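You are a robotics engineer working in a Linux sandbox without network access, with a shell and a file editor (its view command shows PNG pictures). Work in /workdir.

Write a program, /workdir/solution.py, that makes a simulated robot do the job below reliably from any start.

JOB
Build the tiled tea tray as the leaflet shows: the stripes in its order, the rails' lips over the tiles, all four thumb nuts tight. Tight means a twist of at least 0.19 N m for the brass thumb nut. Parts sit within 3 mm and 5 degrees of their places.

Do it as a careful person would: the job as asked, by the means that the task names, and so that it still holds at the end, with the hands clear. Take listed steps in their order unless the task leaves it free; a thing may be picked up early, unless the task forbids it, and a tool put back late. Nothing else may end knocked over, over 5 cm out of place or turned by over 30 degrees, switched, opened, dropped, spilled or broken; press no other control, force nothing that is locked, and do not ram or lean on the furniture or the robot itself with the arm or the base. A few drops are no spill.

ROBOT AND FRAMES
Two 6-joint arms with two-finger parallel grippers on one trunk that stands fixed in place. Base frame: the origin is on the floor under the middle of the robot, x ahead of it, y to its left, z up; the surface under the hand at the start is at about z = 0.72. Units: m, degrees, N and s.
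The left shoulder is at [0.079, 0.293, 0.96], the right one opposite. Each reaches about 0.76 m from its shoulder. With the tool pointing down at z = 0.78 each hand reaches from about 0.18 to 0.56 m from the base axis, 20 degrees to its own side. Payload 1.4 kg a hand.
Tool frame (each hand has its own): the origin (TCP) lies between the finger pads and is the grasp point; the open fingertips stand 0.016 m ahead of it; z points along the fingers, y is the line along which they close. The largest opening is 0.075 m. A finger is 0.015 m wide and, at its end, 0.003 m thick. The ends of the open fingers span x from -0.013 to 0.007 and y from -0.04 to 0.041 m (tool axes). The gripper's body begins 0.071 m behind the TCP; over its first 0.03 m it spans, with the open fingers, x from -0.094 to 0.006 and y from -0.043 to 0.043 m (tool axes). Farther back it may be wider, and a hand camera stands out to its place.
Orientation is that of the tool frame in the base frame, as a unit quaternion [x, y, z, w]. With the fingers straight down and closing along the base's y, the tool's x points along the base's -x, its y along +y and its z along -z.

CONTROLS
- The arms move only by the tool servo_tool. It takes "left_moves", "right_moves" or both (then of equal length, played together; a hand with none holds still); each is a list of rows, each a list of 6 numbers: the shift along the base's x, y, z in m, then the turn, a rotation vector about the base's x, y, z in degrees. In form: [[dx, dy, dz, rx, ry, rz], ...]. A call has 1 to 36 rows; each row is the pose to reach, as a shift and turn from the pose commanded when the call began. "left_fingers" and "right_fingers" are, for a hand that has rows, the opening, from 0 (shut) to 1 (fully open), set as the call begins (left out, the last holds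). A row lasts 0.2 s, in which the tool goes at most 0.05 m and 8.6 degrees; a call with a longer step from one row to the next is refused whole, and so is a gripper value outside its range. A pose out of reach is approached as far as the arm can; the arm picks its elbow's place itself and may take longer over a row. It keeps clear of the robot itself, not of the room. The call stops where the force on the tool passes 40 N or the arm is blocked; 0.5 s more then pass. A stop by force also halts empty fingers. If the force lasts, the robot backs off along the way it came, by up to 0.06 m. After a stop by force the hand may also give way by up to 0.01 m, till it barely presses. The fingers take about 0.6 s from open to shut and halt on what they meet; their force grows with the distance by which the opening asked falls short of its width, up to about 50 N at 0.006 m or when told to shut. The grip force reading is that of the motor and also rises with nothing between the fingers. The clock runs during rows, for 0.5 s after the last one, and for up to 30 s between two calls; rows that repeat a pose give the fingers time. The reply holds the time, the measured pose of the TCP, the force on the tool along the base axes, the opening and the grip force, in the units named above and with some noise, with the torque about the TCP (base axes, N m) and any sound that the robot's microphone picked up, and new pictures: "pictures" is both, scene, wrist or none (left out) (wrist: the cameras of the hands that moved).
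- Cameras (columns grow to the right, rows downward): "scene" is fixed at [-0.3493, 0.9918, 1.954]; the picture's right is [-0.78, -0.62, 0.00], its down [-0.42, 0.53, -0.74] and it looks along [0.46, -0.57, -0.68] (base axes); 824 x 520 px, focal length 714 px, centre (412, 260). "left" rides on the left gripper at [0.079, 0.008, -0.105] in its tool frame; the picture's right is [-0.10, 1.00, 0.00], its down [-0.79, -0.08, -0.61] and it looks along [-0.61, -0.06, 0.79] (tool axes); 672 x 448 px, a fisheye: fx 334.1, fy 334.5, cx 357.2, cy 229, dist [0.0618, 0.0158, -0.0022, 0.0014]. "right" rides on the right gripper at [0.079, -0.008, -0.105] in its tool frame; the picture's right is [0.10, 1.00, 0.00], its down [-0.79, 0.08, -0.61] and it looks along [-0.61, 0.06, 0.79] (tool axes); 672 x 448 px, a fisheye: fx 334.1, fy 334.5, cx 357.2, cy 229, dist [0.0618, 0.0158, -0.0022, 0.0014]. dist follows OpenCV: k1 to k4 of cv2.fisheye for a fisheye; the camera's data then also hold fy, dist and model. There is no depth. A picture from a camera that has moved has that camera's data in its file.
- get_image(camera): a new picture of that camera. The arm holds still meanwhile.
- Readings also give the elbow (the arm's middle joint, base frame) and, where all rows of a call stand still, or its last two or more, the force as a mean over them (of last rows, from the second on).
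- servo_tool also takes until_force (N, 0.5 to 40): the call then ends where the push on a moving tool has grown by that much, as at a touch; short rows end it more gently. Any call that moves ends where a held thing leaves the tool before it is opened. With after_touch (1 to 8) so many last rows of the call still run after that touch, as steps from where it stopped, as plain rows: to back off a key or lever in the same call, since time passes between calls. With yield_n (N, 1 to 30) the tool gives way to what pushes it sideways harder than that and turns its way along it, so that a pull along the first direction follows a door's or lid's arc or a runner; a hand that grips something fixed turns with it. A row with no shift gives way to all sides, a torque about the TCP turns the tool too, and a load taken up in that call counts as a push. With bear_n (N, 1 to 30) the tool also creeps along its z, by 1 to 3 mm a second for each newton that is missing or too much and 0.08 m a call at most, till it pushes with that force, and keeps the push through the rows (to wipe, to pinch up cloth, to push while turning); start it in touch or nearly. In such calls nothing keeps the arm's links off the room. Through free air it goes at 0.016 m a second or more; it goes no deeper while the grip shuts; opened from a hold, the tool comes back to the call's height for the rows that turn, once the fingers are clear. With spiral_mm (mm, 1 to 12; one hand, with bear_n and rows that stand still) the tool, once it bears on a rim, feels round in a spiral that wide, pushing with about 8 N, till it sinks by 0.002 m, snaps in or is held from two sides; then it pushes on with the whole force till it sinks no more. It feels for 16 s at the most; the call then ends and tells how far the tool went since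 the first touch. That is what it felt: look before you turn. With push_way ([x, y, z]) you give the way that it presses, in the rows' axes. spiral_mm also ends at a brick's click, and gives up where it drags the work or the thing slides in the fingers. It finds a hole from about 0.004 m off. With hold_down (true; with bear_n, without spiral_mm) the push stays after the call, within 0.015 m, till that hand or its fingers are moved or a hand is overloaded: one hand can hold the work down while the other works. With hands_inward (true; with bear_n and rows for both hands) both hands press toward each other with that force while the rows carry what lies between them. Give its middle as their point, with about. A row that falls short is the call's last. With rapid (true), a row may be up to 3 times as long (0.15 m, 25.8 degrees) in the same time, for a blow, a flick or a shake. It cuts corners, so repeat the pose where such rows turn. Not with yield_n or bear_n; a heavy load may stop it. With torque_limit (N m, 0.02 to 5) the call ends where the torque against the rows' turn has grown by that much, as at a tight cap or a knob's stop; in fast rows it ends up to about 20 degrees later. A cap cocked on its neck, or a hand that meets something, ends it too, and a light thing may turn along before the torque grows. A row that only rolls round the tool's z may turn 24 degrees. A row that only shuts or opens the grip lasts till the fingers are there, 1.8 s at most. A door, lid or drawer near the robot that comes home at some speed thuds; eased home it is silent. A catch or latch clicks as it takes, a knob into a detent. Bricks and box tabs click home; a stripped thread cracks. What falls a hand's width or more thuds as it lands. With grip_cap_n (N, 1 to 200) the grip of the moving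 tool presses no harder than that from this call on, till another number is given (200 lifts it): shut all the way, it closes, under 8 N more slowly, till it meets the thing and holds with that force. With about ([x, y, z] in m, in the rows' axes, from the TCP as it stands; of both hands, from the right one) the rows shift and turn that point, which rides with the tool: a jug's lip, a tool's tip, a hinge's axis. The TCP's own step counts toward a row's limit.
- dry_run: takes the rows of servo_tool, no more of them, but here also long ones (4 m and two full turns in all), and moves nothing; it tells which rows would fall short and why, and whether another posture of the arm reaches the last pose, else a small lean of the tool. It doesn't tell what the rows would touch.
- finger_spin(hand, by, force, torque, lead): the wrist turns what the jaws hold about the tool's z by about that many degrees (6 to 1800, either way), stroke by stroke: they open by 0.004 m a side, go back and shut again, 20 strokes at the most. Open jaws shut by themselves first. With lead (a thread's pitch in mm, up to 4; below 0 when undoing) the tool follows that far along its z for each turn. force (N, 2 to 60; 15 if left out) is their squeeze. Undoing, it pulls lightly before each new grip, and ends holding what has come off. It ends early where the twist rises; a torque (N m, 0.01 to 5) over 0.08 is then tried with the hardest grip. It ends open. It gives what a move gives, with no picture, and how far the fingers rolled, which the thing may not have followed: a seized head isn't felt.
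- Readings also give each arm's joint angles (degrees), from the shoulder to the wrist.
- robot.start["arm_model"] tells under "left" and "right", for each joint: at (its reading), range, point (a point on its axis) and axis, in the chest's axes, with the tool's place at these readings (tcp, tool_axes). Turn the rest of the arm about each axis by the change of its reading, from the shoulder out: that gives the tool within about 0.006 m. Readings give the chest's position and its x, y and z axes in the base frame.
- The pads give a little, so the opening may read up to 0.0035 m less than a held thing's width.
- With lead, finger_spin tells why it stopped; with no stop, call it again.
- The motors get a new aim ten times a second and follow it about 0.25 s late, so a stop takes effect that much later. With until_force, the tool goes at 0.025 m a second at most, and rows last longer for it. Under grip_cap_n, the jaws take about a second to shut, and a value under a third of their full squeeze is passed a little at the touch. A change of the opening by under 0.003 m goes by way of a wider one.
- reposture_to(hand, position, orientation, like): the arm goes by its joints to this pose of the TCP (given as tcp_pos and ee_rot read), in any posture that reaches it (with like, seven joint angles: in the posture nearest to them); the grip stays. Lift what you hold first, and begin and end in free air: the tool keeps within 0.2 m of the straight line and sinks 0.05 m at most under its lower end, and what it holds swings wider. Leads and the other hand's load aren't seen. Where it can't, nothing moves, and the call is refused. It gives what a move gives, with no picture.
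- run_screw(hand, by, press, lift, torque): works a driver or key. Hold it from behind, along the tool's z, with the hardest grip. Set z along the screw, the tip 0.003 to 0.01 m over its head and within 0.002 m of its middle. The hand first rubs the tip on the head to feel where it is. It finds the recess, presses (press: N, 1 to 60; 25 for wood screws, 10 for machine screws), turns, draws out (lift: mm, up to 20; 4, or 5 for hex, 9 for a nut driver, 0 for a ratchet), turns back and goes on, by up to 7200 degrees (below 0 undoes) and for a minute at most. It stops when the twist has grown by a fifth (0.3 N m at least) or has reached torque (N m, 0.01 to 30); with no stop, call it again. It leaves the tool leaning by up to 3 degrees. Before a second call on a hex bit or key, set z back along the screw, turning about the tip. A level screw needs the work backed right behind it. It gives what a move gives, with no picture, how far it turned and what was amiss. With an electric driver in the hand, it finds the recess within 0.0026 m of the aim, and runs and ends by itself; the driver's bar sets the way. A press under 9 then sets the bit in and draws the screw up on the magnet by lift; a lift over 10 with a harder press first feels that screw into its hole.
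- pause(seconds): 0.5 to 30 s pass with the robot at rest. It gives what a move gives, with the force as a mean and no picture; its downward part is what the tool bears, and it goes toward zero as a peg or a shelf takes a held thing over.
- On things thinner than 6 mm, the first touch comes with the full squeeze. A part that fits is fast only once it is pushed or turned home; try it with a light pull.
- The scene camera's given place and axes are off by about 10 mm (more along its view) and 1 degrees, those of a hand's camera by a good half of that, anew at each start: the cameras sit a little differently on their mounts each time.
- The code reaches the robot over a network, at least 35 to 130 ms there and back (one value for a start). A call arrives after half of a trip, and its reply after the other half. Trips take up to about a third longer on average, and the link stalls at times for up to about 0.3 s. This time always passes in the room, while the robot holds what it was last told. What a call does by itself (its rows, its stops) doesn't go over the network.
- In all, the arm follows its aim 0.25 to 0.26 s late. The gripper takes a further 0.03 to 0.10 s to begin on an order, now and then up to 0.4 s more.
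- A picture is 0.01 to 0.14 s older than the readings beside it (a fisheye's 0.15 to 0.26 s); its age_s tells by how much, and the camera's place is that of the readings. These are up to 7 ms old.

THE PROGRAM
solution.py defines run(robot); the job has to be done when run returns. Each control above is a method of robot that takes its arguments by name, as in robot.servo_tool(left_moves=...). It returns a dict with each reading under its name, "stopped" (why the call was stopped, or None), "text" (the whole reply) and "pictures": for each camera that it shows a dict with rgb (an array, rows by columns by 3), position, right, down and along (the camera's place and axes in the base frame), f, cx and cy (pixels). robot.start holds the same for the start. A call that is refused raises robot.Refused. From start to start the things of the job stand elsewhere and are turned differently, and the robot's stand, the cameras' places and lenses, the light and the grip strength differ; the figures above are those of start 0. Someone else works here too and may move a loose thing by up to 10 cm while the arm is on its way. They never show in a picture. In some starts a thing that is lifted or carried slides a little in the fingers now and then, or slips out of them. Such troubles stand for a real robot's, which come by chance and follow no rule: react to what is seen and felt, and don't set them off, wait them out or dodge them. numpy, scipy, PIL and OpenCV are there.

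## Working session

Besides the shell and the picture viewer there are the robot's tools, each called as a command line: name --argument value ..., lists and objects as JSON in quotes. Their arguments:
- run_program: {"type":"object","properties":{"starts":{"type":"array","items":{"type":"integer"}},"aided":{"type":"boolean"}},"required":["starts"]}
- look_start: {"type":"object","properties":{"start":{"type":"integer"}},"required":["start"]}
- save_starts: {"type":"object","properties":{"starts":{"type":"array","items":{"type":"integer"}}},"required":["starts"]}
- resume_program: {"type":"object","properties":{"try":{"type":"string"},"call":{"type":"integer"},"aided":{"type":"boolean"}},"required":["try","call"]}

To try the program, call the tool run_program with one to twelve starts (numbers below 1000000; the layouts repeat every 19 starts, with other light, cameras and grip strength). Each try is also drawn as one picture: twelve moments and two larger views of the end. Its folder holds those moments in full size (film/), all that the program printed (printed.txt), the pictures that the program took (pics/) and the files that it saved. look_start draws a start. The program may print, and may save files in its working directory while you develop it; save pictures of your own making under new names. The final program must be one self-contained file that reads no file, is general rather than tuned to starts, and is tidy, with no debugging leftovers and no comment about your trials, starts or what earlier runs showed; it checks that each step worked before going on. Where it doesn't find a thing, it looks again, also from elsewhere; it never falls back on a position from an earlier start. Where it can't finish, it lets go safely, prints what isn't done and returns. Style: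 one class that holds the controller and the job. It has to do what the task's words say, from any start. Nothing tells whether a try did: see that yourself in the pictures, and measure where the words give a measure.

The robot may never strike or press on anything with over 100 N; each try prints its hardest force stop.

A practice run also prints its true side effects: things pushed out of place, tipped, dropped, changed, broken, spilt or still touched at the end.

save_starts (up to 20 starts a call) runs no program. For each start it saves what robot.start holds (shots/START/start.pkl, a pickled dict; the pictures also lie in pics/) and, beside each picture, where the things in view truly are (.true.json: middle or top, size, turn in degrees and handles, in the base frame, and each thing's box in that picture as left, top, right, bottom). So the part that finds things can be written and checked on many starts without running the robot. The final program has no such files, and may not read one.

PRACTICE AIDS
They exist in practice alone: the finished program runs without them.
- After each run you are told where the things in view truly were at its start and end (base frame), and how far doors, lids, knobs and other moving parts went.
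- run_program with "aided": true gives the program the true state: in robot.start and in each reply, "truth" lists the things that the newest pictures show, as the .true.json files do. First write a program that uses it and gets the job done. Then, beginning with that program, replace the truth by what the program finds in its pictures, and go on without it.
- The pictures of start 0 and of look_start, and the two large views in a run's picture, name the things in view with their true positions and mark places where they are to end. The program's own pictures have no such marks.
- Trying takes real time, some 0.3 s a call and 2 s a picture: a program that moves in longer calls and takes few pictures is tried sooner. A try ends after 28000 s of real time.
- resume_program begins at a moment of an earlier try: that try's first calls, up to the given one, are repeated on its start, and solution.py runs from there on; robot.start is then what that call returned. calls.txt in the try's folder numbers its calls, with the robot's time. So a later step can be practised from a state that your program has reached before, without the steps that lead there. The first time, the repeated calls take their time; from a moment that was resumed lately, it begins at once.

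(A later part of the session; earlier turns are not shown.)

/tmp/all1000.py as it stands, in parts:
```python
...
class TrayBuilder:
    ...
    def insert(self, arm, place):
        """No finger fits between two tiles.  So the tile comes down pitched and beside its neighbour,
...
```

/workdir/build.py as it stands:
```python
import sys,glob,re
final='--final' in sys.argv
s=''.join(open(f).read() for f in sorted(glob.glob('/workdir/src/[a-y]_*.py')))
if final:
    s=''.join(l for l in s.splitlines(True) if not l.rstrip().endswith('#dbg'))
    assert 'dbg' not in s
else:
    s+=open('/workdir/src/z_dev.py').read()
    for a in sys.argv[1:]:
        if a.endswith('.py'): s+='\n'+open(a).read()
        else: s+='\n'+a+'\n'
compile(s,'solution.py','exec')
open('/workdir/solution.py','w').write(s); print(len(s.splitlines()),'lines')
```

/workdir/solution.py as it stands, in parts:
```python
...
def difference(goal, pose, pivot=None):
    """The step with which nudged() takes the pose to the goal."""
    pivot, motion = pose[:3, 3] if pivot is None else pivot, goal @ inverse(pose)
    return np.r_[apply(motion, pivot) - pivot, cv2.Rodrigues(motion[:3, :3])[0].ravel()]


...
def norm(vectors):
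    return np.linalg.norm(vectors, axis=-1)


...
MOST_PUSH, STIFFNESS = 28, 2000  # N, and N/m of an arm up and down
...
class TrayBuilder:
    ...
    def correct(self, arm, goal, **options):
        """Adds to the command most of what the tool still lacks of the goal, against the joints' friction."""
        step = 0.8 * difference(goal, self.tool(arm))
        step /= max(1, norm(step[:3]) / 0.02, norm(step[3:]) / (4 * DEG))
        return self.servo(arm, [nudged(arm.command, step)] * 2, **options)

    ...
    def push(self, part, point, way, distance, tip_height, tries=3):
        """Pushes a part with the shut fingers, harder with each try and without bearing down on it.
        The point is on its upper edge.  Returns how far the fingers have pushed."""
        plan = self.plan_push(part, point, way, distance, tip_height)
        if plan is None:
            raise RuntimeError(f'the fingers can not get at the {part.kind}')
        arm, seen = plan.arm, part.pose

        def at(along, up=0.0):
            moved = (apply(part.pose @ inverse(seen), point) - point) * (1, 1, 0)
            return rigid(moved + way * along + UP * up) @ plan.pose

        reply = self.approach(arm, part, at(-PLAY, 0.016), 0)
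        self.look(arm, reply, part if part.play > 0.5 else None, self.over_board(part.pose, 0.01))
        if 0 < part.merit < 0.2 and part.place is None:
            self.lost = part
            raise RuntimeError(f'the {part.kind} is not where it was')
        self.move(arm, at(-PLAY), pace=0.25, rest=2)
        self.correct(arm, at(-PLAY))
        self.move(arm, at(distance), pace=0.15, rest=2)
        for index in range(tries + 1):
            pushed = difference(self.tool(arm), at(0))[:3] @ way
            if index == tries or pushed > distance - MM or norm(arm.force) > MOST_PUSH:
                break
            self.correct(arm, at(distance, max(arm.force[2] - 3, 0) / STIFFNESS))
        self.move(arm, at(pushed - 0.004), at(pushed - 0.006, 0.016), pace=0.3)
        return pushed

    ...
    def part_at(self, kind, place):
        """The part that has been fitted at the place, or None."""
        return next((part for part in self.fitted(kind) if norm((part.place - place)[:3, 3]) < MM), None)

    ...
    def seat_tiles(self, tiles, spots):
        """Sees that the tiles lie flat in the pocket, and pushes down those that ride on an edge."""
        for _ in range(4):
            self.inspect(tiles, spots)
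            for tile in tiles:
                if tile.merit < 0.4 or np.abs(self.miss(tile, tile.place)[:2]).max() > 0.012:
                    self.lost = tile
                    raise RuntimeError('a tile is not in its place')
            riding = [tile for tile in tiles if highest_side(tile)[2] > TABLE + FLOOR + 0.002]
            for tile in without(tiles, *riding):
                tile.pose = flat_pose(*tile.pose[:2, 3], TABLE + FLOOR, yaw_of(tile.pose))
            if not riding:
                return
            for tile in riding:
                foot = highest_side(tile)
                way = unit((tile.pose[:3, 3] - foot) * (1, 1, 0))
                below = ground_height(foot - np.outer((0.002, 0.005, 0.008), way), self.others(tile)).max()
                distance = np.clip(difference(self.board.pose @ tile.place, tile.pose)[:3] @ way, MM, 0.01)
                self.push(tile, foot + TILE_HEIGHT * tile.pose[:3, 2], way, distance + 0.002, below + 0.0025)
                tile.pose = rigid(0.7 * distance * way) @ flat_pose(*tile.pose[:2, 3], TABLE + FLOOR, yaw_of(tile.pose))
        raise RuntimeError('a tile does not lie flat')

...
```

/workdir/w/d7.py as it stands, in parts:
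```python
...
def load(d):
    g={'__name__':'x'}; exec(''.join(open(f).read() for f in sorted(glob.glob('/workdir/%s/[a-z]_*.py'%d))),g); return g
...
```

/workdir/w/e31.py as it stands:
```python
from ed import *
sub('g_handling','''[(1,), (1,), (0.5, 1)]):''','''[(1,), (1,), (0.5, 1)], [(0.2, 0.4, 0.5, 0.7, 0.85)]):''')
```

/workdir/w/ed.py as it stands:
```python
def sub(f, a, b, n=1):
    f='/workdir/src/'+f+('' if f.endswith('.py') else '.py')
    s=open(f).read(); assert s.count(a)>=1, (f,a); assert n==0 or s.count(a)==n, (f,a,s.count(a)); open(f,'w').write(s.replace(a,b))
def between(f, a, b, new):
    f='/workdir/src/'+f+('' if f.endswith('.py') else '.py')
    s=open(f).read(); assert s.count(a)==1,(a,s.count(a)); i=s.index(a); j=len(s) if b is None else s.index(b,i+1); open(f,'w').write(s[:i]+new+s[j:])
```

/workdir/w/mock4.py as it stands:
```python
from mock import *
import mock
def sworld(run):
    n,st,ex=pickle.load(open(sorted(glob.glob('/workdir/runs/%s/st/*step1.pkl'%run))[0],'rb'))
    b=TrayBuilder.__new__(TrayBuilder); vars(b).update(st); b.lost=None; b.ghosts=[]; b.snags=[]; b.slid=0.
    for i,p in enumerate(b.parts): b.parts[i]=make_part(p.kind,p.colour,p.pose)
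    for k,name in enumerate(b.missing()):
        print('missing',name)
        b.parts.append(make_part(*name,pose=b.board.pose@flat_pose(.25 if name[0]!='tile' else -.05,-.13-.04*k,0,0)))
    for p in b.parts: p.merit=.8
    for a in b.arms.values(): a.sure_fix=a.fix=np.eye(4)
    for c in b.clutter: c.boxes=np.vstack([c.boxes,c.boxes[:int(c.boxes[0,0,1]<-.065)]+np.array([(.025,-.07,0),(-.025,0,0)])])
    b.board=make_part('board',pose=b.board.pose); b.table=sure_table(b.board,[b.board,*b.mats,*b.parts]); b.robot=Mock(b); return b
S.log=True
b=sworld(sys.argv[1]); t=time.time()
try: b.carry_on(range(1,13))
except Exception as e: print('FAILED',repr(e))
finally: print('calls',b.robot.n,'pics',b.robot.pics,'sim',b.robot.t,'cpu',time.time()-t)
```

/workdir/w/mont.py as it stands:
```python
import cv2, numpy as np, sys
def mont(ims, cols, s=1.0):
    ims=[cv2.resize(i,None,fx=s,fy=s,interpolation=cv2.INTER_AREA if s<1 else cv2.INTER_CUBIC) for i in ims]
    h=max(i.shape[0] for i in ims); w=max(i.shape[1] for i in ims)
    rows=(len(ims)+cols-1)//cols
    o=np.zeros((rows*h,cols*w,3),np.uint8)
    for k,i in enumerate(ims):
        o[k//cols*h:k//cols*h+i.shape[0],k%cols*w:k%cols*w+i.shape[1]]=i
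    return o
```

View /workdir/w/a.png

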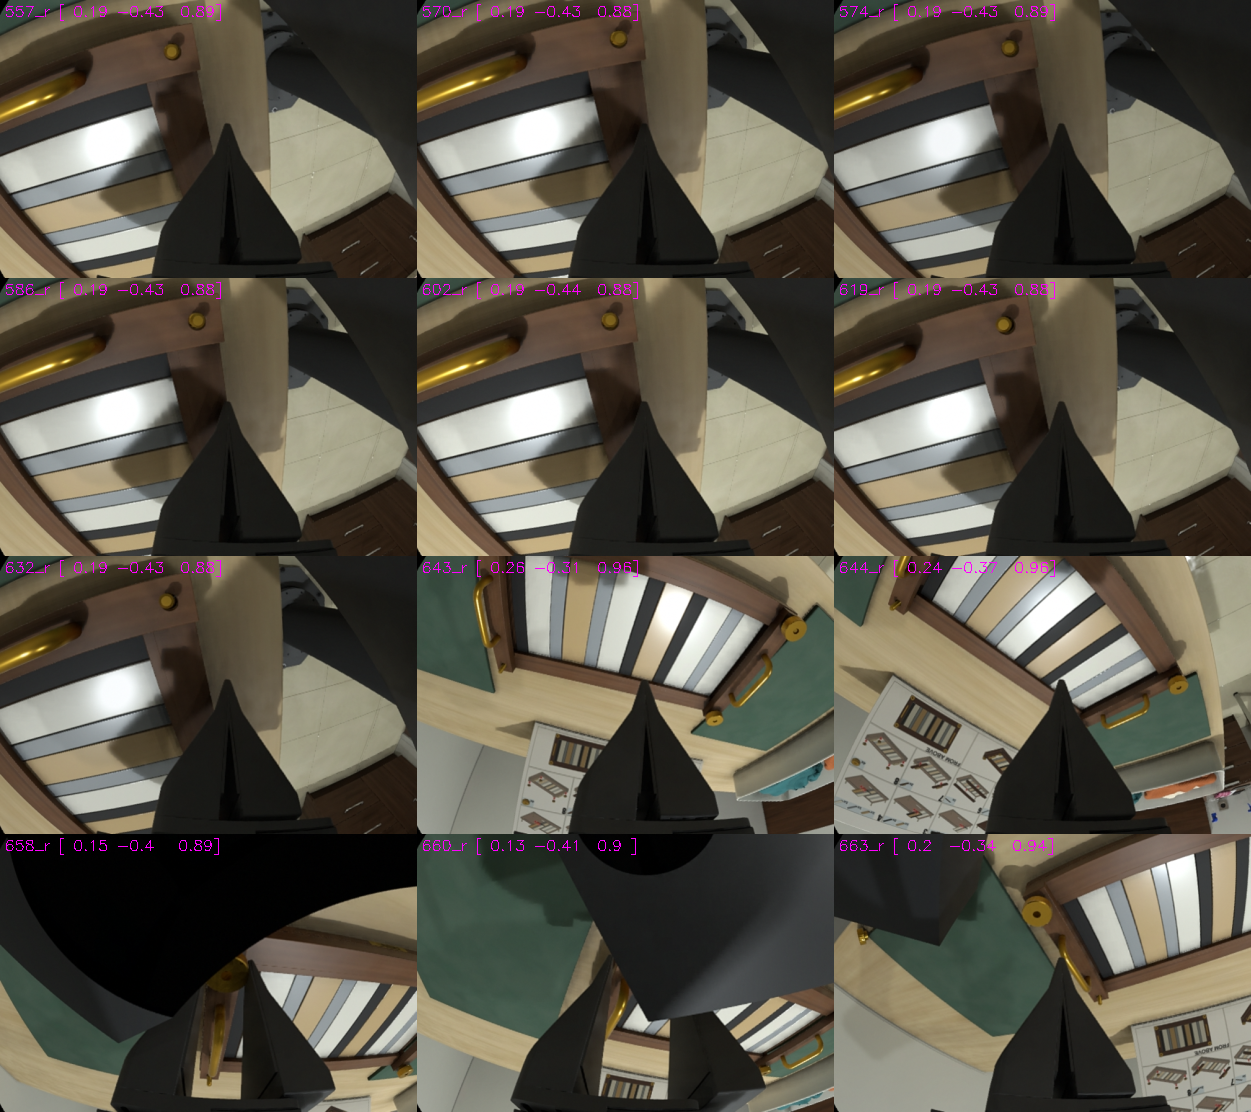

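```bash
cd /workdir && for r in 021_start153 020_start951; do echo == $r; awk '/PUSH rail/{f=1} f{print} /SLID/{f=0}' runs/$r/log.txt | cut -c1-175 | head -48; done
```

```text
== 021_start153
 631 1466.7 PUSH rail right [224.1 -378.1 747.0] [0.7 -0.7 0.0] 27.00 cost 0.69
 632 1470.7    . r [214.0 -374.9 769.8 43.5] lag [1.5 0.8 -0.2 0.5 0.0 0.3] F [-1.0 0.1 1.5] Mz 0.04 G 44 gap 0.1   PIC 
 632 1470.7 look [0.6 -0.5 0.0 0.0 0.0 -0.2] fix [0.6 -0.5 0.0 0.0 0.0 -0.2] share 0.76
 633 1472.3    . r [213.0 -374.1 755.2 44.1] lag [1.3 1.1 1.3 0.1 0.3 0.7] F [-1.3 0.1 1.2] Mz 0.02 G 45 gap 0.1    
 634 1473.3    . r [211.5 -374.9 753.9 43.4] lag [0.9 1.2 0.9 0.2 0.3 0.7] F [1.0 1.0 -2.0] Mz -0.01 G 45 gap 0.1    
 635 1475.3    . r [218.6 -385.4 759.6 42.8] lag [-16.2 12.5 5.5 2.9 3.6 -0.8] F [-4.7 5.4 0.4] Mz 0.05 G 44 gap 0.1    
 636 1476.2    . r [219.5 -386.5 759.3 42.6] lag [-28.2 21.6 9.5 5.5 6.6 -1.6] F [-5.8 8.9 1.1] Mz 0.08 G 45 gap 0.1    
 637 1477.2    . r [220.0 -387.0 758.7 42.5] lag [-39.7 30.3 12.8 7.9 9.6 -2.6] F [-5.0 8.3 9.9] Mz 0.12 G 44 gap 0.1    
 638 1478.2    . r [220.5 -387.8 758.8 42.8] lag [-51.0 38.3 13.6 9.4 12.1 -3.1] F [-4.8 9.5 9.0] Mz 0.00 G 44 gap 0.1    
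 639 1479.2    . r [221.1 -388.2 758.3 42.5] lag [-61.8 46.2 14.3 11.3 14.0 -3.9] F [-5.0 11.0 16.1] Mz 0.03 G 44 gap 0.1    
 640 1480.1    . r [222.8 -390.6 758.5 43.1] lag [-70.9 51.7 12.5 13.1 15.9 -4.1] F [-4.5 12.3 12.4] Mz 0.08 G 44 gap 0.1    
 641 1481.1    . r [223.3 -391.0 758.2 43.1] lag [-79.9 57.2 11.8 14.2 17.9 -4.6] F [-13.1 15.1 18.2] Mz 0.07 G 43 gap 0.1    
 642 1482.1    . r [233.8 -406.1 758.7 44.3] lag [-78.6 47.7 9.3 11.7 17.9 -3.7] F [-8.9 12.2 16.2] Mz 0.03 G 44 gap 0.1    
 643 1485.7    . r [233.9 -398.4 770.5 43.9] lag [-0.3 -1.3 0.4 -0.0 0.2 0.6] F [0.1 0.9 -1.1] Mz -0.02 G 45 gap 0.1    
 644 1490.0    . r [348.8 -360.9 860.1 -30.5] lag [0.2 0.0 0.6 0.2 0.1 0.8] F [-0.8 -0.4 -0.5] Mz 0.06 G 44 gap 0.1   PIC 
 644 1490.0 wide register 0.37 0.72
 644 1490.0 board slid [-2.5 -1.9 -0.0 -0.0 -0.0 -4.7]
 644 1490.0 look [0.9 -0.4 0.4 0.4 0.2 1.0] fix [0.9 -0.4 0.4 0.4 0.2 1.0] share 0.37
 645 1493.4    . r [340.5 -377.5 859.2 -2.2] lag [-0.2 -0.7 -0.3 -0.2 0.2 -0.0] F [-1.0 0.5 -0.2] Mz 0.00 G 44 gap 0.1   PIC 
 645 1493.4 board slid [-1.2 -1.0 0.0 -0.0 0.0 -1.2]
 645 1493.4 look [-0.7 0.1 -0.4 -0.2 -0.2 -0.8] fix [0.6 -0.4 -0.0 0.2 0.0 0.2] share 0.75
 645 1493.4 SLID 31.96 [373.9 -383.4 720.0 -130.6]
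 645 1493.4 PUSH rail right [237.4 -398.1 747.0] [0.8 -0.7 0.0] 7.82 cost 0.56
 646 1497.7    . r [225.4 -397.5 771.4 47.9] lag [-0.1 -1.5 1.1 0.0 0.3 0.2] F [0.3 -0.3 -0.6] Mz 0.01 G 44 gap 0.1   PIC 
 646 1497.7 look [1.4 -0.5 -0.3 0.1 -0.0 0.1] fix [1.4 -0.5 -0.3 0.1 -0.0 0.1] share 0.74
 647 1499.4    . r [223.7 -396.6 755.4 47.9] lag [-0.2 -1.0 0.9 0.2 0.2 0.4] F [-0.8 1.1 2.4] Mz 0.03 G 44 gap 0.1    
 648 1500.3    . r [223.3 -395.9 754.1 47.6] lag [-0.7 -1.2 0.3 0.1 0.0 0.4] F [2.2 -1.1 -2.8] Mz -0.02 G 45 gap 0.1    
 649 1501.9    . r [228.4 -401.4 757.0 47.2] lag [-5.6 2.7 2.5 0.8 1.1 -0.3] F [-3.7 1.8 1.7] Mz 0.01 G 44 gap 0.1    
 650 1502.9    . r [229.9 -401.4 756.4 47.4] lag [-8.6 5.0 3.7 1.3 2.4 -0.4] F [-0.1 -0.3 1.9] Mz 0.02 G 45 gap 0.1    
 651 1503.9    . r [229.7 -401.5 755.8 47.3] lag [-12.2 7.1 4.5 1.8 3.4 -0.6] F [0.2 0.8 4.6] Mz 0.02 G 45 gap 0.1    
 652 1504.8    . r [229.9 -401.9 755.8 47.4] lag [-15.5 8.9 4.8 2.1 3.6 -0.6] F [0.1 0.2 -0.4] Mz 0.05 G 44 gap 0.1    
 653 1505.8    . r [230.2 -402.1 755.5 47.4] lag [-18.5 10.5 5.4 2.4 4.5 -0.8] F [-5.6 3.9 5.7] Mz 0.05 G 44 gap 0.1    
 654 1506.8    . r [230.1 -402.4 755.5 47.3] lag [-21.6 11.9 5.1 2.8 5.0 -0.9] F [-6.6 5.8 4.3] Mz 0.10 G 45 gap 0.1    
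 655 1507.7    . r [230.4 -402.9 755.7 47.4] lag [-24.5 12.8 5.4 3.2 5.7 -1.0] F [1.3 1.4 -1.5] Mz 0.03 G 45 gap 0.1    
 656 1508.7    . r [230.7 -402.9 755.7 47.4] lag [-27.1 13.8 6.3 3.5 6.4 -1.1] F [-6.8 4.4 0.0] Mz 0.02 G 44 gap 0.1    
 657 1509.7    . r [230.9 -402.8 755.6 47.4] lag [-29.6 15.0 7.1 3.6 6.8 -1.1] F [-2.1 1.2 0.2] Mz 0.01 G 45 gap 0.1    
 658 1510.6    . r [230.8 -402.9 755.3 47.3] lag [-32.2 16.0 7.5 3.8 7.4 -1.3] F [-6.9 3.7 7.9] Mz 0.05 G 45 gap 0.1    
 659 1512.8    . r [227.5 -398.9 770.0 47.7] lag [0.4 -0.8 -0.6 0.0 0.1 0.2] F [-0.2 0.1 -1.1] Mz 0.02 G 44 gap 0.1    
 660 1517.4    . r [346.0 -365.4 860.0 -32.0] lag [-1.0 0.4 0.5 0.4 -0.1 0.4] F [-1.4 0.6 -0.7] Mz 0.01 G 45 gap 0.1   PIC 
 660 1517.4 board slid [-1.5 1.4 0.0 -0.0 -0.0 -1.3]
 660 1517.4 look [1.0 -1.1 0.1 0.3 0.3 0.3] fix [1.0 -1.1 0.1 0.3 0.3 0.3] share 0.72
 661 1520.5    . r [339.7 -381.6 859.5 -2.3] lag [0.8 -0.6 -0.2 -0.1 0.1 0.3] F [0.1 0.3 0.3] Mz -0.02 G 44 gap 0.1   PIC 
 661 1520.5 look [0.1 0.5 -0.1 -0.1 -0.2 0.0] fix [1.2 -0.6 0.0 0.2 0.1 0.3] share 0.75
 661 1520.5 SLID 36.48 [374.7 -383.4 720.0 -130.4]
== 020_start951
 511 1378.6 PUSH rail right [297.1 -309.4 747.0] [0.7 -0.7 0.0] 17.00 cost 0.00
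 512 1382.8    . r [285.1 -303.2 766.6 42.8] lag [-0.4 0.1 -1.6 0.2 0.1 0.1] F [-0.1 0.4 0.6] Mz 0.02 G 42 gap 0.1   PIC 
 512 1382.8 look [-0.2 0.8 0.3 0.2 0.2 -0.1] fix [-0.2 0.8 0.3 0.2 0.2 -0.1] share 0.74
 513 1384.6    . r [284.7 -304.0 750.7 42.9] lag [-0.8 0.1 -1.2 0.1 -0.2 0.1] F [-0.3 -0.3 1.2] Mz 0.00 G 40 gap 0.1    
 514 1385.5    . r [284.9 -304.4 751.1 42.9] lag [-1.3 -0.2 -1.7 0.2 -0.3 0.2] F [-1.2 -0.6 -0.1] Mz 0.01 G 41 gap 0.1    
 515 1387.3    . r [290.3 -308.8 752.2 42.1] lag [-11.0 11.1 0.2 3.4 2.7 -0.9] F [-3.5 6.0 6.9] Mz 0.06 G 41 gap 0.1    
 516 1388.3    . r [290.8 -309.5 751.9 42.4] lag [-19.2 19.5 -1.4 5.8 4.4 -1.2] F [-2.2 8.3 9.5] Mz 0.12 G 40 gap 0.1    
 517 1389.3    . r [291.6 -310.8 752.1 42.3] lag [-26.7 26.7 -3.8 8.4 6.1 -1.8] F [-6.6 13.8 3.2] Mz 0.13 G 41 gap 0.1    
 518 1390.2    . r [291.8 -311.3 751.7 42.4] lag [-34.2 33.7 -4.1 10.6 8.0 -2.2] F [-7.3 15.7 13.8] Mz 0.19 G 41 gap 0.1    
 519 1391.2    . r [300.7 -324.8 752.9 43.2] lag [-32.8 27.2 -7.5 8.8 7.4 -1.7] F [-1.9 11.5 2.8] Mz 0.18 G 41 gap 0.1    
 520 1393.8    . r [298.1 -318.0 767.4 43.2] lag [-1.3 -0.3 -0.6 -0.1 0.1 0.3] F [3.0 -1.2 -3.2] Mz 0.00 G 41 gap 0.1    
 521 1397.8    . r [357.1 -374.4 855.7 -17.3] lag [-0.2 0.5 -0.8 0.2 -0.3 0.5] F [-1.6 0.2 -0.1] Mz 0.01 G 41 gap 0.1   PIC 
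 521 1397.8 board slid [-4.8 -1.0 -0.0 0.0 -0.0 0.5]
 521 1397.8 look [1.5 -0.1 0.3 0.0 0.3 -0.0] fix [1.5 -0.1 0.3 0.0 0.3 -0.0] share 0.74
 521 1397.8 SLID 17.87
 521 1397.8 PUSH rail right [307.0 -324.7 747.0] [0.7 -0.7 0.0] 17.00 cost 0.00
 522 1402.7    . r [296.5 -318.1 768.0 43.2] lag [1.2 0.4 -0.2 0.5 -0.3 0.1] F [-0.1 0.5 1.2] Mz -0.02 G 41 gap 0.1   PIC 
 522 1402.7 look [0.8 0.1 0.1 0.2 0.4 -0.1] fix [0.8 0.1 0.1 0.2 0.4 -0.1] share 0.74
 523 1404.6    . r [295.8 -319.0 752.0 43.2] lag [1.4 -0.3 -0.0 0.4 0.3 -0.1] F [0.3 1.4 2.1] Mz 0.00 G 41 gap 0.1    
 524 1405.6    . r [294.0 -318.8 750.9 43.5] lag [0.8 -0.4 -1.2 0.4 0.2 0.3] F [1.2 0.1 -1.3] Mz -0.01 G 41 gap 0.1    
 525 1407.3    . r [298.8 -323.1 751.3 42.6] lag [-11.5 11.2 -0.9 3.1 2.4 -0.7] F [-3.8 5.1 2.7] Mz 0.07 G 41 gap 0.1    
 526 1408.3    . r [299.6 -324.2 751.1 42.6] lag [-19.8 19.3 -1.7 5.9 4.3 -1.2] F [-3.9 10.5 5.0] Mz 0.07 G 41 gap 0.1    
 527 1409.2    . r [300.2 -324.8 751.4 42.8] lag [-27.6 27.0 -3.0 8.5 6.3 -1.6] F [-5.5 9.9 5.2] Mz 0.15 G 41 gap 0.1    
 528 1410.2    . r [300.2 -325.7 750.9 43.0] lag [-35.6 33.9 -5.0 10.6 7.9 -1.8] F [-5.7 14.4 12.1] Mz 0.17 G 41 gap 0.1    
 529 1411.2    . r [321.7 -353.1 754.2 43.7] lag [-22.1 13.6 -6.3 4.3 5.0 -1.0] F [-3.7 2.5 -2.4] Mz 0.03 G 41 gap 0.1    
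 530 1413.8    . r [321.6 -345.4 767.0 43.5] lag [0.3 -0.5 -1.4 -0.2 0.1 0.3] F [-0.7 -0.2 -1.0] Mz 0.00 G 41 gap 0.1    
 531 1417.8    . r [380.7 -400.8 855.9 -20.5] lag [0.1 0.0 -1.4 0.1 -0.1 0.4] F [-1.9 1.4 0.1] Mz 0.04 G 41 gap 0.1   PIC 
 531 1417.8 board slid [-3.5 -2.0 -0.0 0.0 -0.0 2.0]
 531 1417.8 look [0.3 0.3 1.0 -0.1 -0.1 -0.4] fix [1.5 -0.1 0.3 0.1 0.3 -0.5] share 0.72
 531 1417.8 SLID 55.34
```

```bash
cd /workdir && python - <<'E'
import cv2,glob,sys,numpy as np
sys.path.insert(0,'w')
from mont import mont
ims=[]
for s in range(166,178):
    f=sorted(glob.glob('runs/023_start%d/film/*.png'%s))[-1]
    im=cv2.imread(f); h,w=im.shape[:2]
    im=cv2.resize(im[int(.2*h):int(.85*h),int(.25*w):int(.75*w)],(420,340),interpolation=cv2.INTER_CUBIC)
    cv2.putText(im,str(s),(4,18),0,.6,(255,0,255),2); ims.append(im)
cv2.imwrite('w/b.png',mont(ims,4))
E
```

```text
(no output)
```

View /workdir/w/b.png

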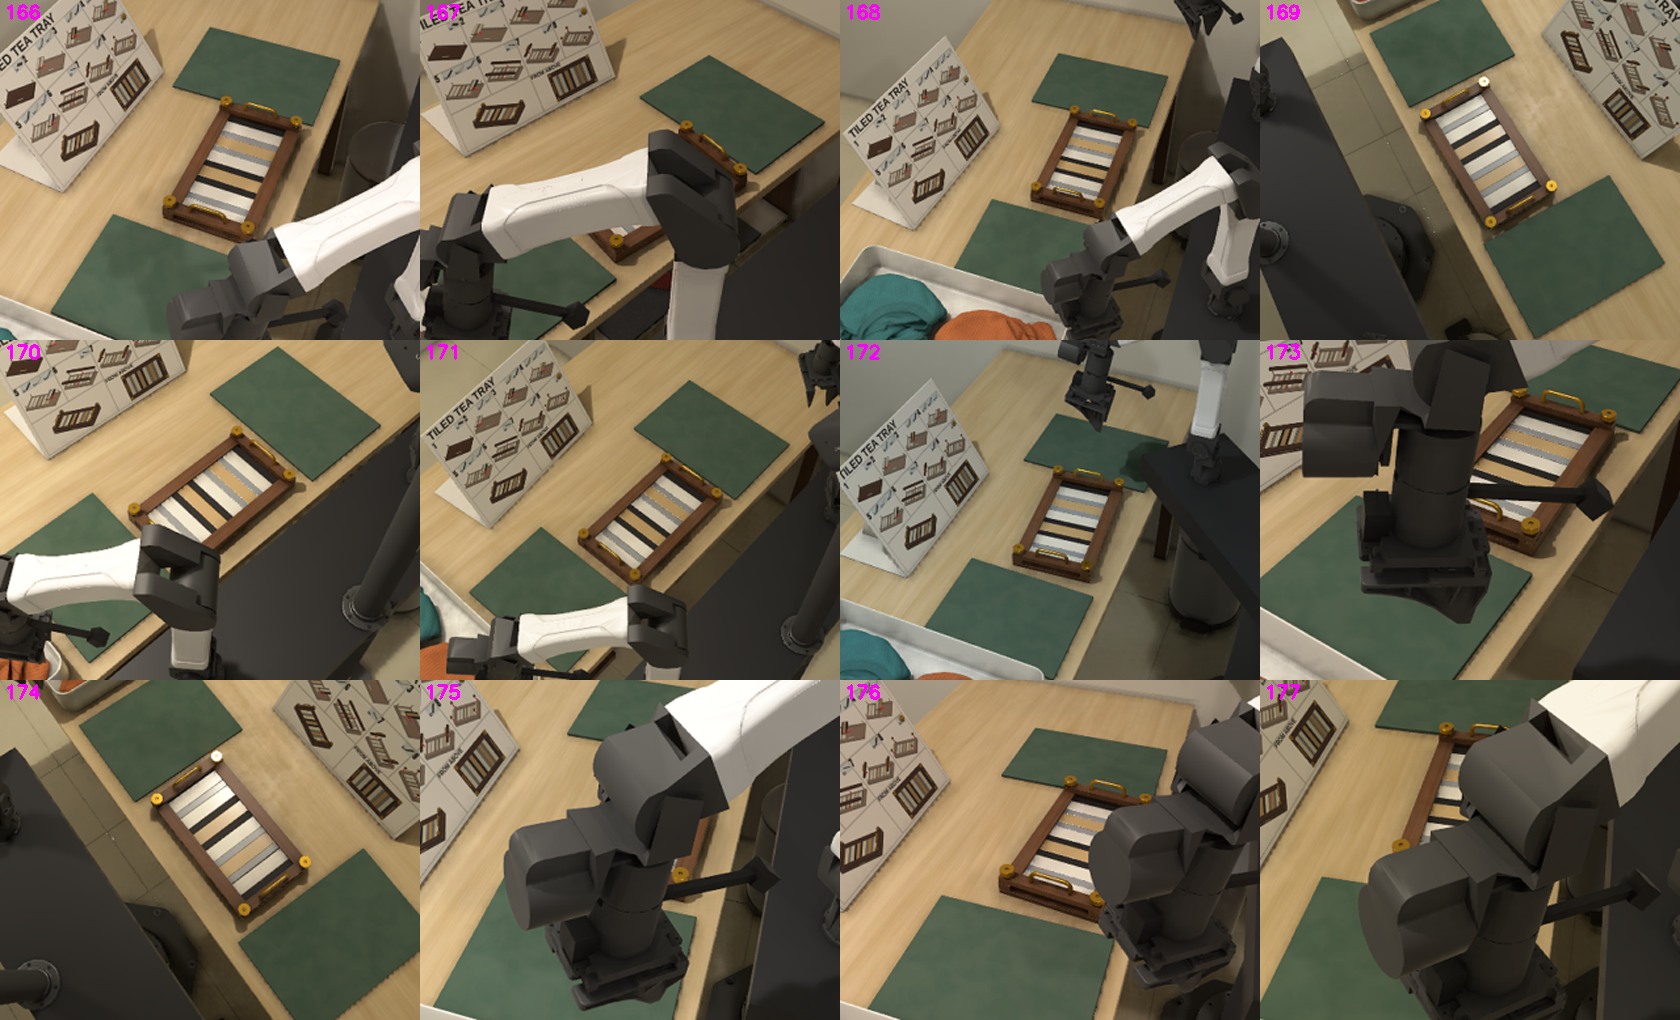

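```bash
cd /workdir/w && cat > e32.py <<'E'
from ed import *
sub('g_handling','''        The point is on its upper edge.  Returns how far the fingers have pushed."""''',
 '''        The point is on its upper edge.  Returns how far the fingers have pushed; a blocked push counts for nothing."""''')
sub('g_handling','''            self.correct(arm, at(distance, max(arm.force[2] - 3, 0) / STIFFNESS))
''','''            lag = norm(difference(arm.read, arm.command)[:2])
            relief = max(arm.force[2] - 3, 0) / STIFFNESS + 0.1 * max(lag - 0.05, 0)
            if self.correct(arm, at(distance, relief), may_stop=True)['stopped']:
                pushed = 0.0
                break
''')
sub('h_job','''        for _ in range(4):
            nut = self.part_at('nut', place) or''','''        for _ in range(6):
            nut = self.part_at('nut', place) or''')
E
python e32.py; cd ..; python build.py --final; python w/lint.py; diff solution_023.py solution.py; cd w; sed 's/range(1,13)/range(1,22)/' mock4.py > mock5.py; OMP_NUM_THREADS=1 timeout 200 python mock5.py 021_start153 | grep -E 'PUSH rail|SLID|Trouble|FAILED|calls|tight'
```

```text
2716 lines
long Counter({120: 1}) 1
unused method __init__
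unused fn run
fields unread []
trailing 0
2204c2204
<         The point is on its upper edge.  Returns how far the fingers have pushed."""
---
>         The point is on its upper edge.  Returns how far the fingers have pushed; a blocked push counts for nothing."""
2226c2226,2230
<             self.correct(arm, at(distance, max(arm.force[2] - 3, 0) / STIFFNESS))
---
>             lag = norm(difference(arm.read, arm.command)[:2])
>             relief = max(arm.force[2] - 3, 0) / STIFFNESS + 0.1 * max(lag - 0.05, 0)
>             if self.correct(arm, at(distance, relief), may_stop=True)['stopped']:
>                 pushed = 0.0
>                 break
2566c2570
<         for _ in range(4):
---
>         for _ in range(6):
A nut is tight, at 0.37 N m.
A nut is tight, at 0.37 N m.
 374  813.6 PUSH rail right [225.8 -378.7 747.0] [0.7 -0.7 0.0] 27.00 cost 0.62
 381  830.8 SLID 26.98 [377.3 -379.0 720.0 -127.4]
A nut is tight, at 0.37 N m.
A nut is tight, at 0.37 N m.
calls 463 pics 238 sim 1013.8000000000002 cpu 40.57490396499634
```

```bash
cd /workdir && cp solution.py solution_024.py && rm -rf src_024 && cp -r src src_024
```

```text
(no output)
```

run_program --starts '[191,210,229]'

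```text
start 191: the program ran to its end; ended at 1700 s after 692 calls; force stops 0; side effects: none; picture: runs/024_start191/film.png
truly, at the start (base frame, m): walnut base board middle [0.361, -0.375, 0.746], turned -135.0 degrees; wide white tile middle [0.615, -0.389, 0.731], turned 138.0 degrees; narrow grey tile middle [0.537, -0.383, 0.725], turned 148.0 degrees; wide white tile middle [0.712, -0.191, 0.733], turned -135.0 degrees; narrow black tile middle [0.683, -0.219, 0.733], turned -135.0 degrees; wide beige tile middle [0.655, -0.247, 0.733], turned -135.0 degrees; narrow black tile middle [0.517, -0.165, 0.733], turned -135.0 degrees; wide white tile middle [0.488, -0.193, 0.733], turned -135.0 degrees; narrow grey tile middle [0.74, -0.162, 0.733], turned -135.0 degrees; wide beige tile middle [0.568, -0.113, 0.733], turned -135.0 degrees; narrow grey tile middle [0.54, -0.142, 0.733], turned -135.0 degrees; wide white tile middle [0.601, -0.08, 0.733], turned -135.0 degrees; narrow black tile middle [0.63, -0.052, 0.733], turned -135.0 degrees; long rail middle [0.247, -0.573, 0.735], turned -45.0 degrees; handle bar middle [0.21, -0.709, 0.749], turned -135.0 degrees; long rail middle [0.206, -0.614, 0.735], turned -45.0 degrees
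truly, at the end (base frame, m): walnut base board middle [0.378, -0.387, 0.746], turned -129.0 degrees; wide white tile middle [0.428, -0.326, 0.735], turned 51.0 degrees; narrow grey tile middle [0.442, -0.308, 0.735], turned 51.0 degrees; wide white tile middle [0.31, -0.471, 0.735], turned -129.0 degrees; narrow black tile middle [0.384, -0.38, 0.735], turned -129.0 degrees; wide beige tile middle [0.34, -0.434, 0.735], turned -129.0 degrees; narrow black tile middle [0.413, -0.344, 0.735], turned -129.0 degrees; wide white tile middle [0.457, -0.289, 0.735], turned -129.0 degrees; narrow grey tile middle [0.325, -0.452, 0.735], turned -129.0 degrees; wide beige tile middle [0.398, -0.362, 0.735], turned -129.0 degrees; narrow grey tile middle [0.354, -0.416, 0.735], turned -129.0 degrees; wide white tile middle [0.369, -0.398, 0.735], turned -129.0 degrees; narrow black tile middle [0.295, -0.489, 0.735], turned -129.0 degrees; long rail middle [0.315, -0.337, 0.74], turned -129.0 degrees; handle bar middle [0.475, -0.268, 0.768], turned -129.0 degrees; long rail middle [0.441, -0.438, 0.74], turned 51.0 degrees
Trouble with tile 7: the tile has slipped.
Trouble with tile 10: a place is out of the right hand's reach.
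Trouble with nut 1: the nut sits askew in the fingers.
A nut is tight, at 0.30 N m.
A nut is tight, at 0.30 N m.
Trouble with nut 3: a nut has left its stud.
A nut is tight, at 0.34 N m.
A nut is tight, at 0.36 N m.
The tray is built.

start 210: the program ran to its end; ended at 1585 s after 642 calls; force stops 0; side effects: none; picture: runs/024_start210/film.png
truly, at the start (base frame, m): walnut base board middle [0.361, -0.375, 0.746], turned -135.0 degrees; wide white tile middle [0.615, -0.389, 0.731], turned 139.0 degrees; narrow grey tile middle [0.538, -0.383, 0.725], turned 148.0 degrees; wide white tile middle [0.712, -0.19, 0.733], turned -135.0 degrees; narrow black tile middle [0.684, -0.219, 0.733], turned -135.0 degrees; wide beige tile middle [0.655, -0.247, 0.733], turned -135.0 degrees; narrow black tile middle [0.517, -0.165, 0.733], turned -135.0 degrees; wide white tile middle [0.488, -0.193, 0.733], turned -135.0 degrees; narrow grey tile middle [0.74, -0.162, 0.733], turned -135.0 degrees; wide beige tile middle [0.568, -0.113, 0.733], turned -135.0 degrees; narrow grey tile middle [0.54, -0.142, 0.733], turned -135.0 degrees; wide white tile middle [0.601, -0.08, 0.733], turned -135.0 degrees; narrow black tile middle [0.63, -0.052, 0.733], turned -135.0 degrees; long rail middle [0.248, -0.573, 0.735], turned -45.0 degrees; handle bar middle [0.21, -0.709, 0.749], turned -135.0 degrees; long rail middle [0.207, -0.614, 0.735], turned -45.0 degrees
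truly, at the end (base frame, m): walnut base board middle [0.379, -0.387, 0.746], turned -129.0 degrees; wide white tile middle [0.428, -0.325, 0.735], turned 51.0 degrees; narrow grey tile middle [0.443, -0.307, 0.735], turned 51.0 degrees; wide white tile middle [0.31, -0.47, 0.735], turned -129.0 degrees; narrow black tile middle [0.384, -0.379, 0.735], turned -129.0 degrees; wide beige tile middle [0.34, -0.434, 0.735], turned -129.0 degrees; narrow black tile middle [0.414, -0.343, 0.735], turned -129.0 degrees; wide white tile middle [0.458, -0.289, 0.735], turned -129.0 degrees; narrow grey tile middle [0.325, -0.452, 0.735], turned -129.0 degrees; wide beige tile middle [0.399, -0.362, 0.735], turned -129.0 degrees; narrow grey tile middle [0.355, -0.415, 0.735], turned -129.0 degrees; wide white tile middle [0.37, -0.397, 0.735], turned -129.0 degrees; narrow black tile middle [0.295, -0.488, 0.735], turned -129.0 degrees; long rail middle [0.316, -0.336, 0.74], turned -129.0 degrees; handle bar middle [0.476, -0.269, 0.768], turned -129.0 degrees; long rail middle [0.441, -0.438, 0.74], turned 51.0 degrees
Trouble with tile 2: the tile is not where it was.
Trouble with nut 1: the nut sits askew in the fingers.
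A nut is tight, at 0.37 N m.
A nut is tight, at 0.31 N m.
A nut is tight, at 0.35 N m.
A nut is tight, at 0.33 N m.
The tray is built.

start 229: the program ran to its end; ended at 1627 s after 674 calls; force stops 0; side effects: none; picture: runs/024_start229/film.png
truly, at the start (base frame, m): walnut base board middle [0.361, -0.375, 0.746], turned -135.0 degrees; wide white tile middle [0.615, -0.389, 0.731], turned 138.0 degrees; narrow grey tile middle [0.537, -0.383, 0.725], turned 148.0 degrees; wide white tile middle [0.712, -0.191, 0.733], turned -135.0 degrees; narrow black tile middle [0.683, -0.219, 0.733], turned -135.0 degrees; wide beige tile middle [0.655, -0.247, 0.733], turned -135.0 degrees; narrow black tile middle [0.517, -0.165, 0.733], turned -135.0 degrees; wide white tile middle [0.488, -0.193, 0.733], turned -135.0 degrees; narrow grey tile middle [0.74, -0.162, 0.733], turned -135.0 degrees; wide beige tile middle [0.568, -0.113, 0.733], turned -135.0 degrees; narrow grey tile middle [0.54, -0.142, 0.733], turned -135.0 degrees; wide white tile middle [0.601, -0.08, 0.733], turned -135.0 degrees; narrow black tile middle [0.63, -0.052, 0.733], turned -135.0 degrees; long rail middle [0.247, -0.573, 0.735], turned -45.0 degrees; handle bar middle [0.21, -0.709, 0.749], turned -135.0 degrees; long rail middle [0.206, -0.614, 0.735], turned -45.0 degrees
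truly, at the end (base frame, m): walnut base board middle [0.378, -0.389, 0.746], turned -129.0 degrees; wide white tile middle [0.428, -0.327, 0.735], turned 51.0 degrees; narrow grey tile middle [0.442, -0.309, 0.735], turned 51.0 degrees; wide white tile middle [0.31, -0.472, 0.735], turned -129.0 degrees; narrow black tile middle [0.384, -0.381, 0.735], turned -129.0 degrees; wide beige tile middle [0.339, -0.435, 0.735], turned -129.0 degrees; narrow black tile middle [0.413, -0.345, 0.735], turned -129.0 degrees; wide white tile middle [0.457, -0.291, 0.735], turned -129.0 degrees; narrow grey tile middle [0.324, -0.453, 0.735], turned -129.0 degrees; wide beige tile middle [0.398, -0.363, 0.735], turned -129.0 degrees; narrow grey tile middle [0.354, -0.417, 0.735], turned -129.0 degrees; wide white tile middle [0.369, -0.399, 0.735], turned -129.0 degrees; narrow black tile middle [0.294, -0.491, 0.735], turned -129.0 degrees; long rail middle [0.315, -0.338, 0.74], turned -129.0 degrees; handle bar middle [0.475, -0.27, 0.768], turned -129.0 degrees; long rail middle [0.441, -0.438, 0.74], turned 51.0 degrees
Trouble with nut 1: the nut sits askew in the fingers.
A nut is tight, at 0.30 N m.
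A nut is tight, at 0.32 N m.
A nut is tight, at 0.36 N m.
A nut is tight, at 0.37 N m.
The tray is built.
```

```bash
cd /workdir; ls start0 start0/pics shots | head -30; grep -l -i -E 'place|goal|target' shots/*/pics/*.true.json start0/pics/*.json 2>/dev/null | head -3; python - <<'E'
import json,glob
f=sorted(glob.glob('/workdir/shots/*/pics/*scene.true.json'))[0]
j=json.load(open(f)); j=j if isinstance(j,list) else j.get('things',j)
for t in list(j)[:3]: print(t)
E
cat > w/ends.py <<'E'
import numpy as np
D={
166:((.469,-.010),[(.47,-.025),(.47,-.048),(.469,-.118),(.47,-.002),(.47,-.071),(.469,-.141),(.47,.115),(.469,-.094),(.47,.021),(.47,.092),(.47,.069),(.47,.045)]),
167:((.46,-.011),[(.449,-.118),(.456,-.048),(.459,-.025),(.446,-.142),(.453,-.072),(.466,.044),(.469,.067),(.451,-.096),(.464,.021),(.471,.09),(.473,.113),(.461,-.002)]),
168:((.477,-.109),[(.477,y) for y in (-.216,-.193,-.123,-.24,-.17,-.1,-.03,-.146,-.077,-.007,.017,-.053)]),
169:((.468,-.017),[(.469,-.031),(.47,-.054),(.473,-.124),(.473,-.148),(.471,-.078),(.467,.038),(.466,.061),(.472,-.101),(.467,.015),(.465,.085),(.464,.108),(.468,-.008)]),
170:((.366,.001),[(.366,-.015),(.367,-.084),(.367,-.107),(.368,-.132),(.367,-.061),(.366,.008),(.365,.079),(.367,-.038),(.366,.032),(.365,.102),(.364,.125),(.365,.055)]),
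171:((.42,-.06),[(.421,-.167),(.42,-.144),(.42,-.075),(.421,-.192),(.421,-.121),(.42,-.052),(.42,.018),(.421,-.098),(.42,-.029),(.419,.042),(.42,.065),(.42,-.005)]),
172:((.374,-.385),[(.425,-.325),(.44,-.307),(.304,-.467),(.379,-.377),(.334,-.431),(.41,-.342),(.455,-.29),(.319,-.449),(.395,-.36),(.349,-.413),(.364,-.395),(.288,-.485)]),
173:((.425,.045),[(.431,-.063),(.427,.007),(.426,.031),(.433,-.086),(.429,-.016),(.422,.101),(.417,.17),(.43,-.04),(.423,.078),(.419,.147),(.421,.124),(.425,.054)]),
174:((.432,.045),[(.433,.03),(.433,.007),(.435,-.064),(.435,-.088),(.434,-.016),(.431,.1),(.429,.17),(.43,.146),(.432,.077),(.434,-.039),(.43,.123),(.432,.053)]),
175:((.37,.041),[(.369,-.068),(.369,-.044),(.37,.026),(.369,-.091),(.369,-.021),(.371,.096),(.372,.166),(.37,.003),(.37,.072),(.371,.142),(.371,.119),(.37,.049)]),
176:((.461,.087),[(.46,.073),(.458,.05),(.452,-.02),(.45,-.044),(.456,.026),(.466,.143),(.472,.212),(.454,.003),(.464,.119),(.47,.189),(.468,.166),(.462,.096)]),
177:((.371,-.01),[(.371,-.023),(.372,-.046),(.372,-.115),(.371,0),(.372,-.069),(.372,-.142),(.371,.069),(.372,-.092),(.371,.023),(.371,.092),(.371,.115),(.371,.046)]),
191:((.378,-.387),[(.428,-.326),(.442,-.308),(.31,-.471),(.384,-.38),(.34,-.434),(.413,-.344),(.457,-.289),(.325,-.452),(.398,-.362),(.354,-.416),(.369,-.398),(.295,-.489)]),
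210:((.379,-.387),[(.428,-.325),(.443,-.307),(.31,-.47),(.384,-.379),(.34,-.434),(.414,-.343),(.458,-.289),(.325,-.452),(.399,-.362),(.355,-.415),(.37,-.397),(.295,-.488)]),
229:((.378,-.389),[(.428,-.327),(.442,-.309),(.31,-.472),(.384,-.381),(.339,-.435),(.413,-.345),(.457,-.291),(.324,-.453),(.398,-.363),(.354,-.417),(.369,-.399),(.294,-.491)]),
}
C='WGWKBKWGBGWK'; w=np.array([30,16]*6); tight=np.cumsum(w)-w/2-138; spread=tight+(np.arange(12)-5.5)*.35
np.set_printoptions(precision=1,suppress=True,linewidth=170)
for s,(b,t) in D.items():
    t=(np.array(t)-b)*1000; a=np.linalg.svd(t-t.mean(0))[2][0]; a*=-np.sign(a[1]); u=t@a; o=np.argsort(u)
    print(s,''.join(C[i] for i in o)==C,'max vs spread %.1f, vs tight %.1f, v %.1f'%(abs(u[o]-spread).max(),abs(u[o]-tight).max(),abs(t@[-a[1],a[0]]).max()),u[o]-spread)
E
python w/ends.py
```

```text
shots:
0
1
10
11
12
13
14
15
16
17
18
2
3
4
5
6
7
8
9

start0:
pics

start0/pics:
000_left.json
000_left.png
000_right.json
000_right.png
000_scene.json
{'name': 'walnut base board', 'centre': [0.42, -0.06, 0.746], 'size': [0.33, 0.188, 0.052], 'yaw': -90.0, 'tilt': 0, 'foot_top_z': [0.72, 0.772], 'box': [357, 239, 498, 331]}
{'name': 'wide white tile', 'centre': [0.537, 0.188, 0.733], 'size': [0.03, 0.14, 0.01], 'yaw': -89.0, 'tilt': 0, 'foot_top_z': [0.728, 0.738], 'box': [300, 291, 353, 326]}
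{'name': 'narrow grey tile', 'centre': [0.6, 0.121, 0.731], 'size': [0.016, 0.14, 0.01], 'yaw': -112.0, 'tilt': 10, 'foot_top_z': [0.72, 0.742], 'box': [312, 265, 342, 300]}
166 True max vs spread 1.2, vs tight 2.0, v 1.2 [-0.1 -0.4 -0.8 -0.1  0.5  0.2 -0.2 -0.5 -0.9 -1.2 -0.6 -0.9]
167 True max vs spread 1.3, vs tight 1.7, v 0.6 [ 0.2 -0.  -0.3 -0.5 -0.7 -0.9 -1.1 -1.3 -0.5  0.3 -1.  -0.2]
168 True max vs spread 1.6, vs tight 3.0, v 0.0 [-1.1 -0.4 -0.8 -1.1 -0.5 -0.8 -1.2 -1.5 -0.9 -1.2 -1.6 -0.9]
169 True max vs spread 1.5, vs tight 2.1, v 1.1 [-0.1 -0.5  0.2 -0.1 -0.5 -0.8 -1.1 -1.5 -0.8 -1.1 -1.5 -0.8]
170 True max vs spread 1.2, vs tight 3.0, v 0.5 [ 0.9  0.6  0.2  0.9  0.5  1.2  0.8  0.5  0.1 -0.2 -0.6  1.1]
171 True max vs spread 1.6, vs tight 2.0, v 0.8 [-0.1 -0.4  0.2 -0.1  0.5  0.2 -0.2 -0.5 -0.9 -1.2 -1.6  0.1]
172 True max vs spread 1.2, vs tight 2.2, v 1.4 [ 0.1 -0.6 -0.5 -1.2 -1.1 -1.2 -1.1 -1.  -0.9 -0.8 -0.8 -0. ]
173 True max vs spread 1.5, vs tight 2.3, v 0.7 [-0.3 -0.6 -0.9 -1.2 -1.5 -0.8 -1.1 -0.5 -0.7 -0.1 -0.4 -0.7]
174 True max vs spread 1.2, vs tight 3.0, v 0.8 [-0.1  0.6  0.2 -0.1 -0.5  0.2 -0.2 -0.5 -0.8 -1.2  0.5  1.1]
175 True max vs spread 0.6, vs tight 2.0, v 0.6 [-0.1  0.6  0.2 -0.1  0.5  0.2 -0.2 -0.5  0.1 -0.2  0.4  0.1]
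176 True max vs spread 1.4, vs tight 2.5, v 0.3 [-0.6 -0.8 -1.1 -1.3 -0.6 -0.9 -1.1 -1.4 -0.7 -0.9 -1.2 -0.5]
177 True max vs spread 3.6, vs tight 2.0, v 0.8 [-0.1 -0.4 -0.8 -1.1 -1.5 -1.8 -2.2 -2.5 -2.9 -3.2 -3.6  0.1]
191 True max vs spread 1.4, vs tight 2.9, v 0.4 [-1.  -0.1 -0.6 -0.6 -0.5 -1.  -1.  -0.9 -1.4 -1.4 -0.5 -0.4]
210 True max vs spread 1.7, vs tight 2.9, v 1.3 [-0.9 -0.9 -0.8 -1.3 -0.5 -1.2 -1.7 -1.7 -0.8 -0.7 -0.6 -0.6]
229 True max vs spread 1.8, vs tight 2.9, v 1.4 [-0.9 -0.9 -1.4 -1.3 -1.3 -1.8 -1.7 -1.7 -1.6 -1.5 -1.3  0.2]
```

View /workdir/start0/pics/000_scene.png

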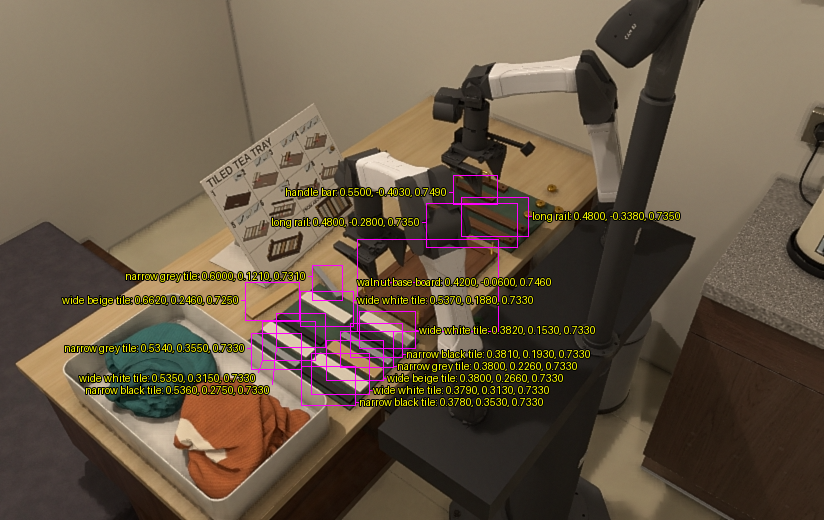

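```bash
cd /workdir && python - <<'E'
import cv2,glob,sys,json,numpy as np
sys.path.insert(0,'w')
from mont import mont
ims=[]
for run in ['023_start%d'%s for s in (167,173,175,176,177)]+['024_start%d'%s for s in (191,210,229)]:
    fs=sorted(glob.glob('runs/%s/pics/*.json'%run)); n=[int(f.split('/')[-1][:3]) for f in fs]
    P=np.array([json.load(open(f))['position'] for f in fs])
    idx=[i for i in range(5,len(fs)) if n[i]-n[i-1]>=7 and np.ptp(P[i-4:i,:2],axis=0).max()<.006 and P[i,2]>P[i-1,2]+.008 and max(np.diff(n[i-4:i]))>=2][-4:]
    row=[cv2.resize(cv2.imread(fs[i][:-4]+'png')[70:330,210:520],(190,160),interpolation=cv2.INTER_AREA) for i in idx]
    im=cv2.imread(sorted(glob.glob('runs/%s/film/*.png'%run))[-1]); h,w=im.shape[:2]
    row=(row+[0*row[0]]*4)[:4]+[cv2.resize(im[int(.25*h):int(.8*h),int(.3*w):int(.7*w)],(190,160),interpolation=cv2.INTER_AREA)]
    cv2.putText(row[0],run[-3:],(4,18),0,.6,(255,0,255),2); ims+=row
cv2.imwrite('w/b.png',mont(ims,10))
E
cmp solution.py runs/024_start229/solution.py && echo "solution.py is the tried file"; grep -n -E 'dbg|open\(|pickle|start ?[0-9]|TODO' solution.py; grep -n -E '^(import|from|class) ' solution.py
```

```text
solution.py is the tried file
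7:import itertools
8:from types import SimpleNamespace as Record
10:import cv2
11:import numpy as np
1500:class TrayBuilder:
```

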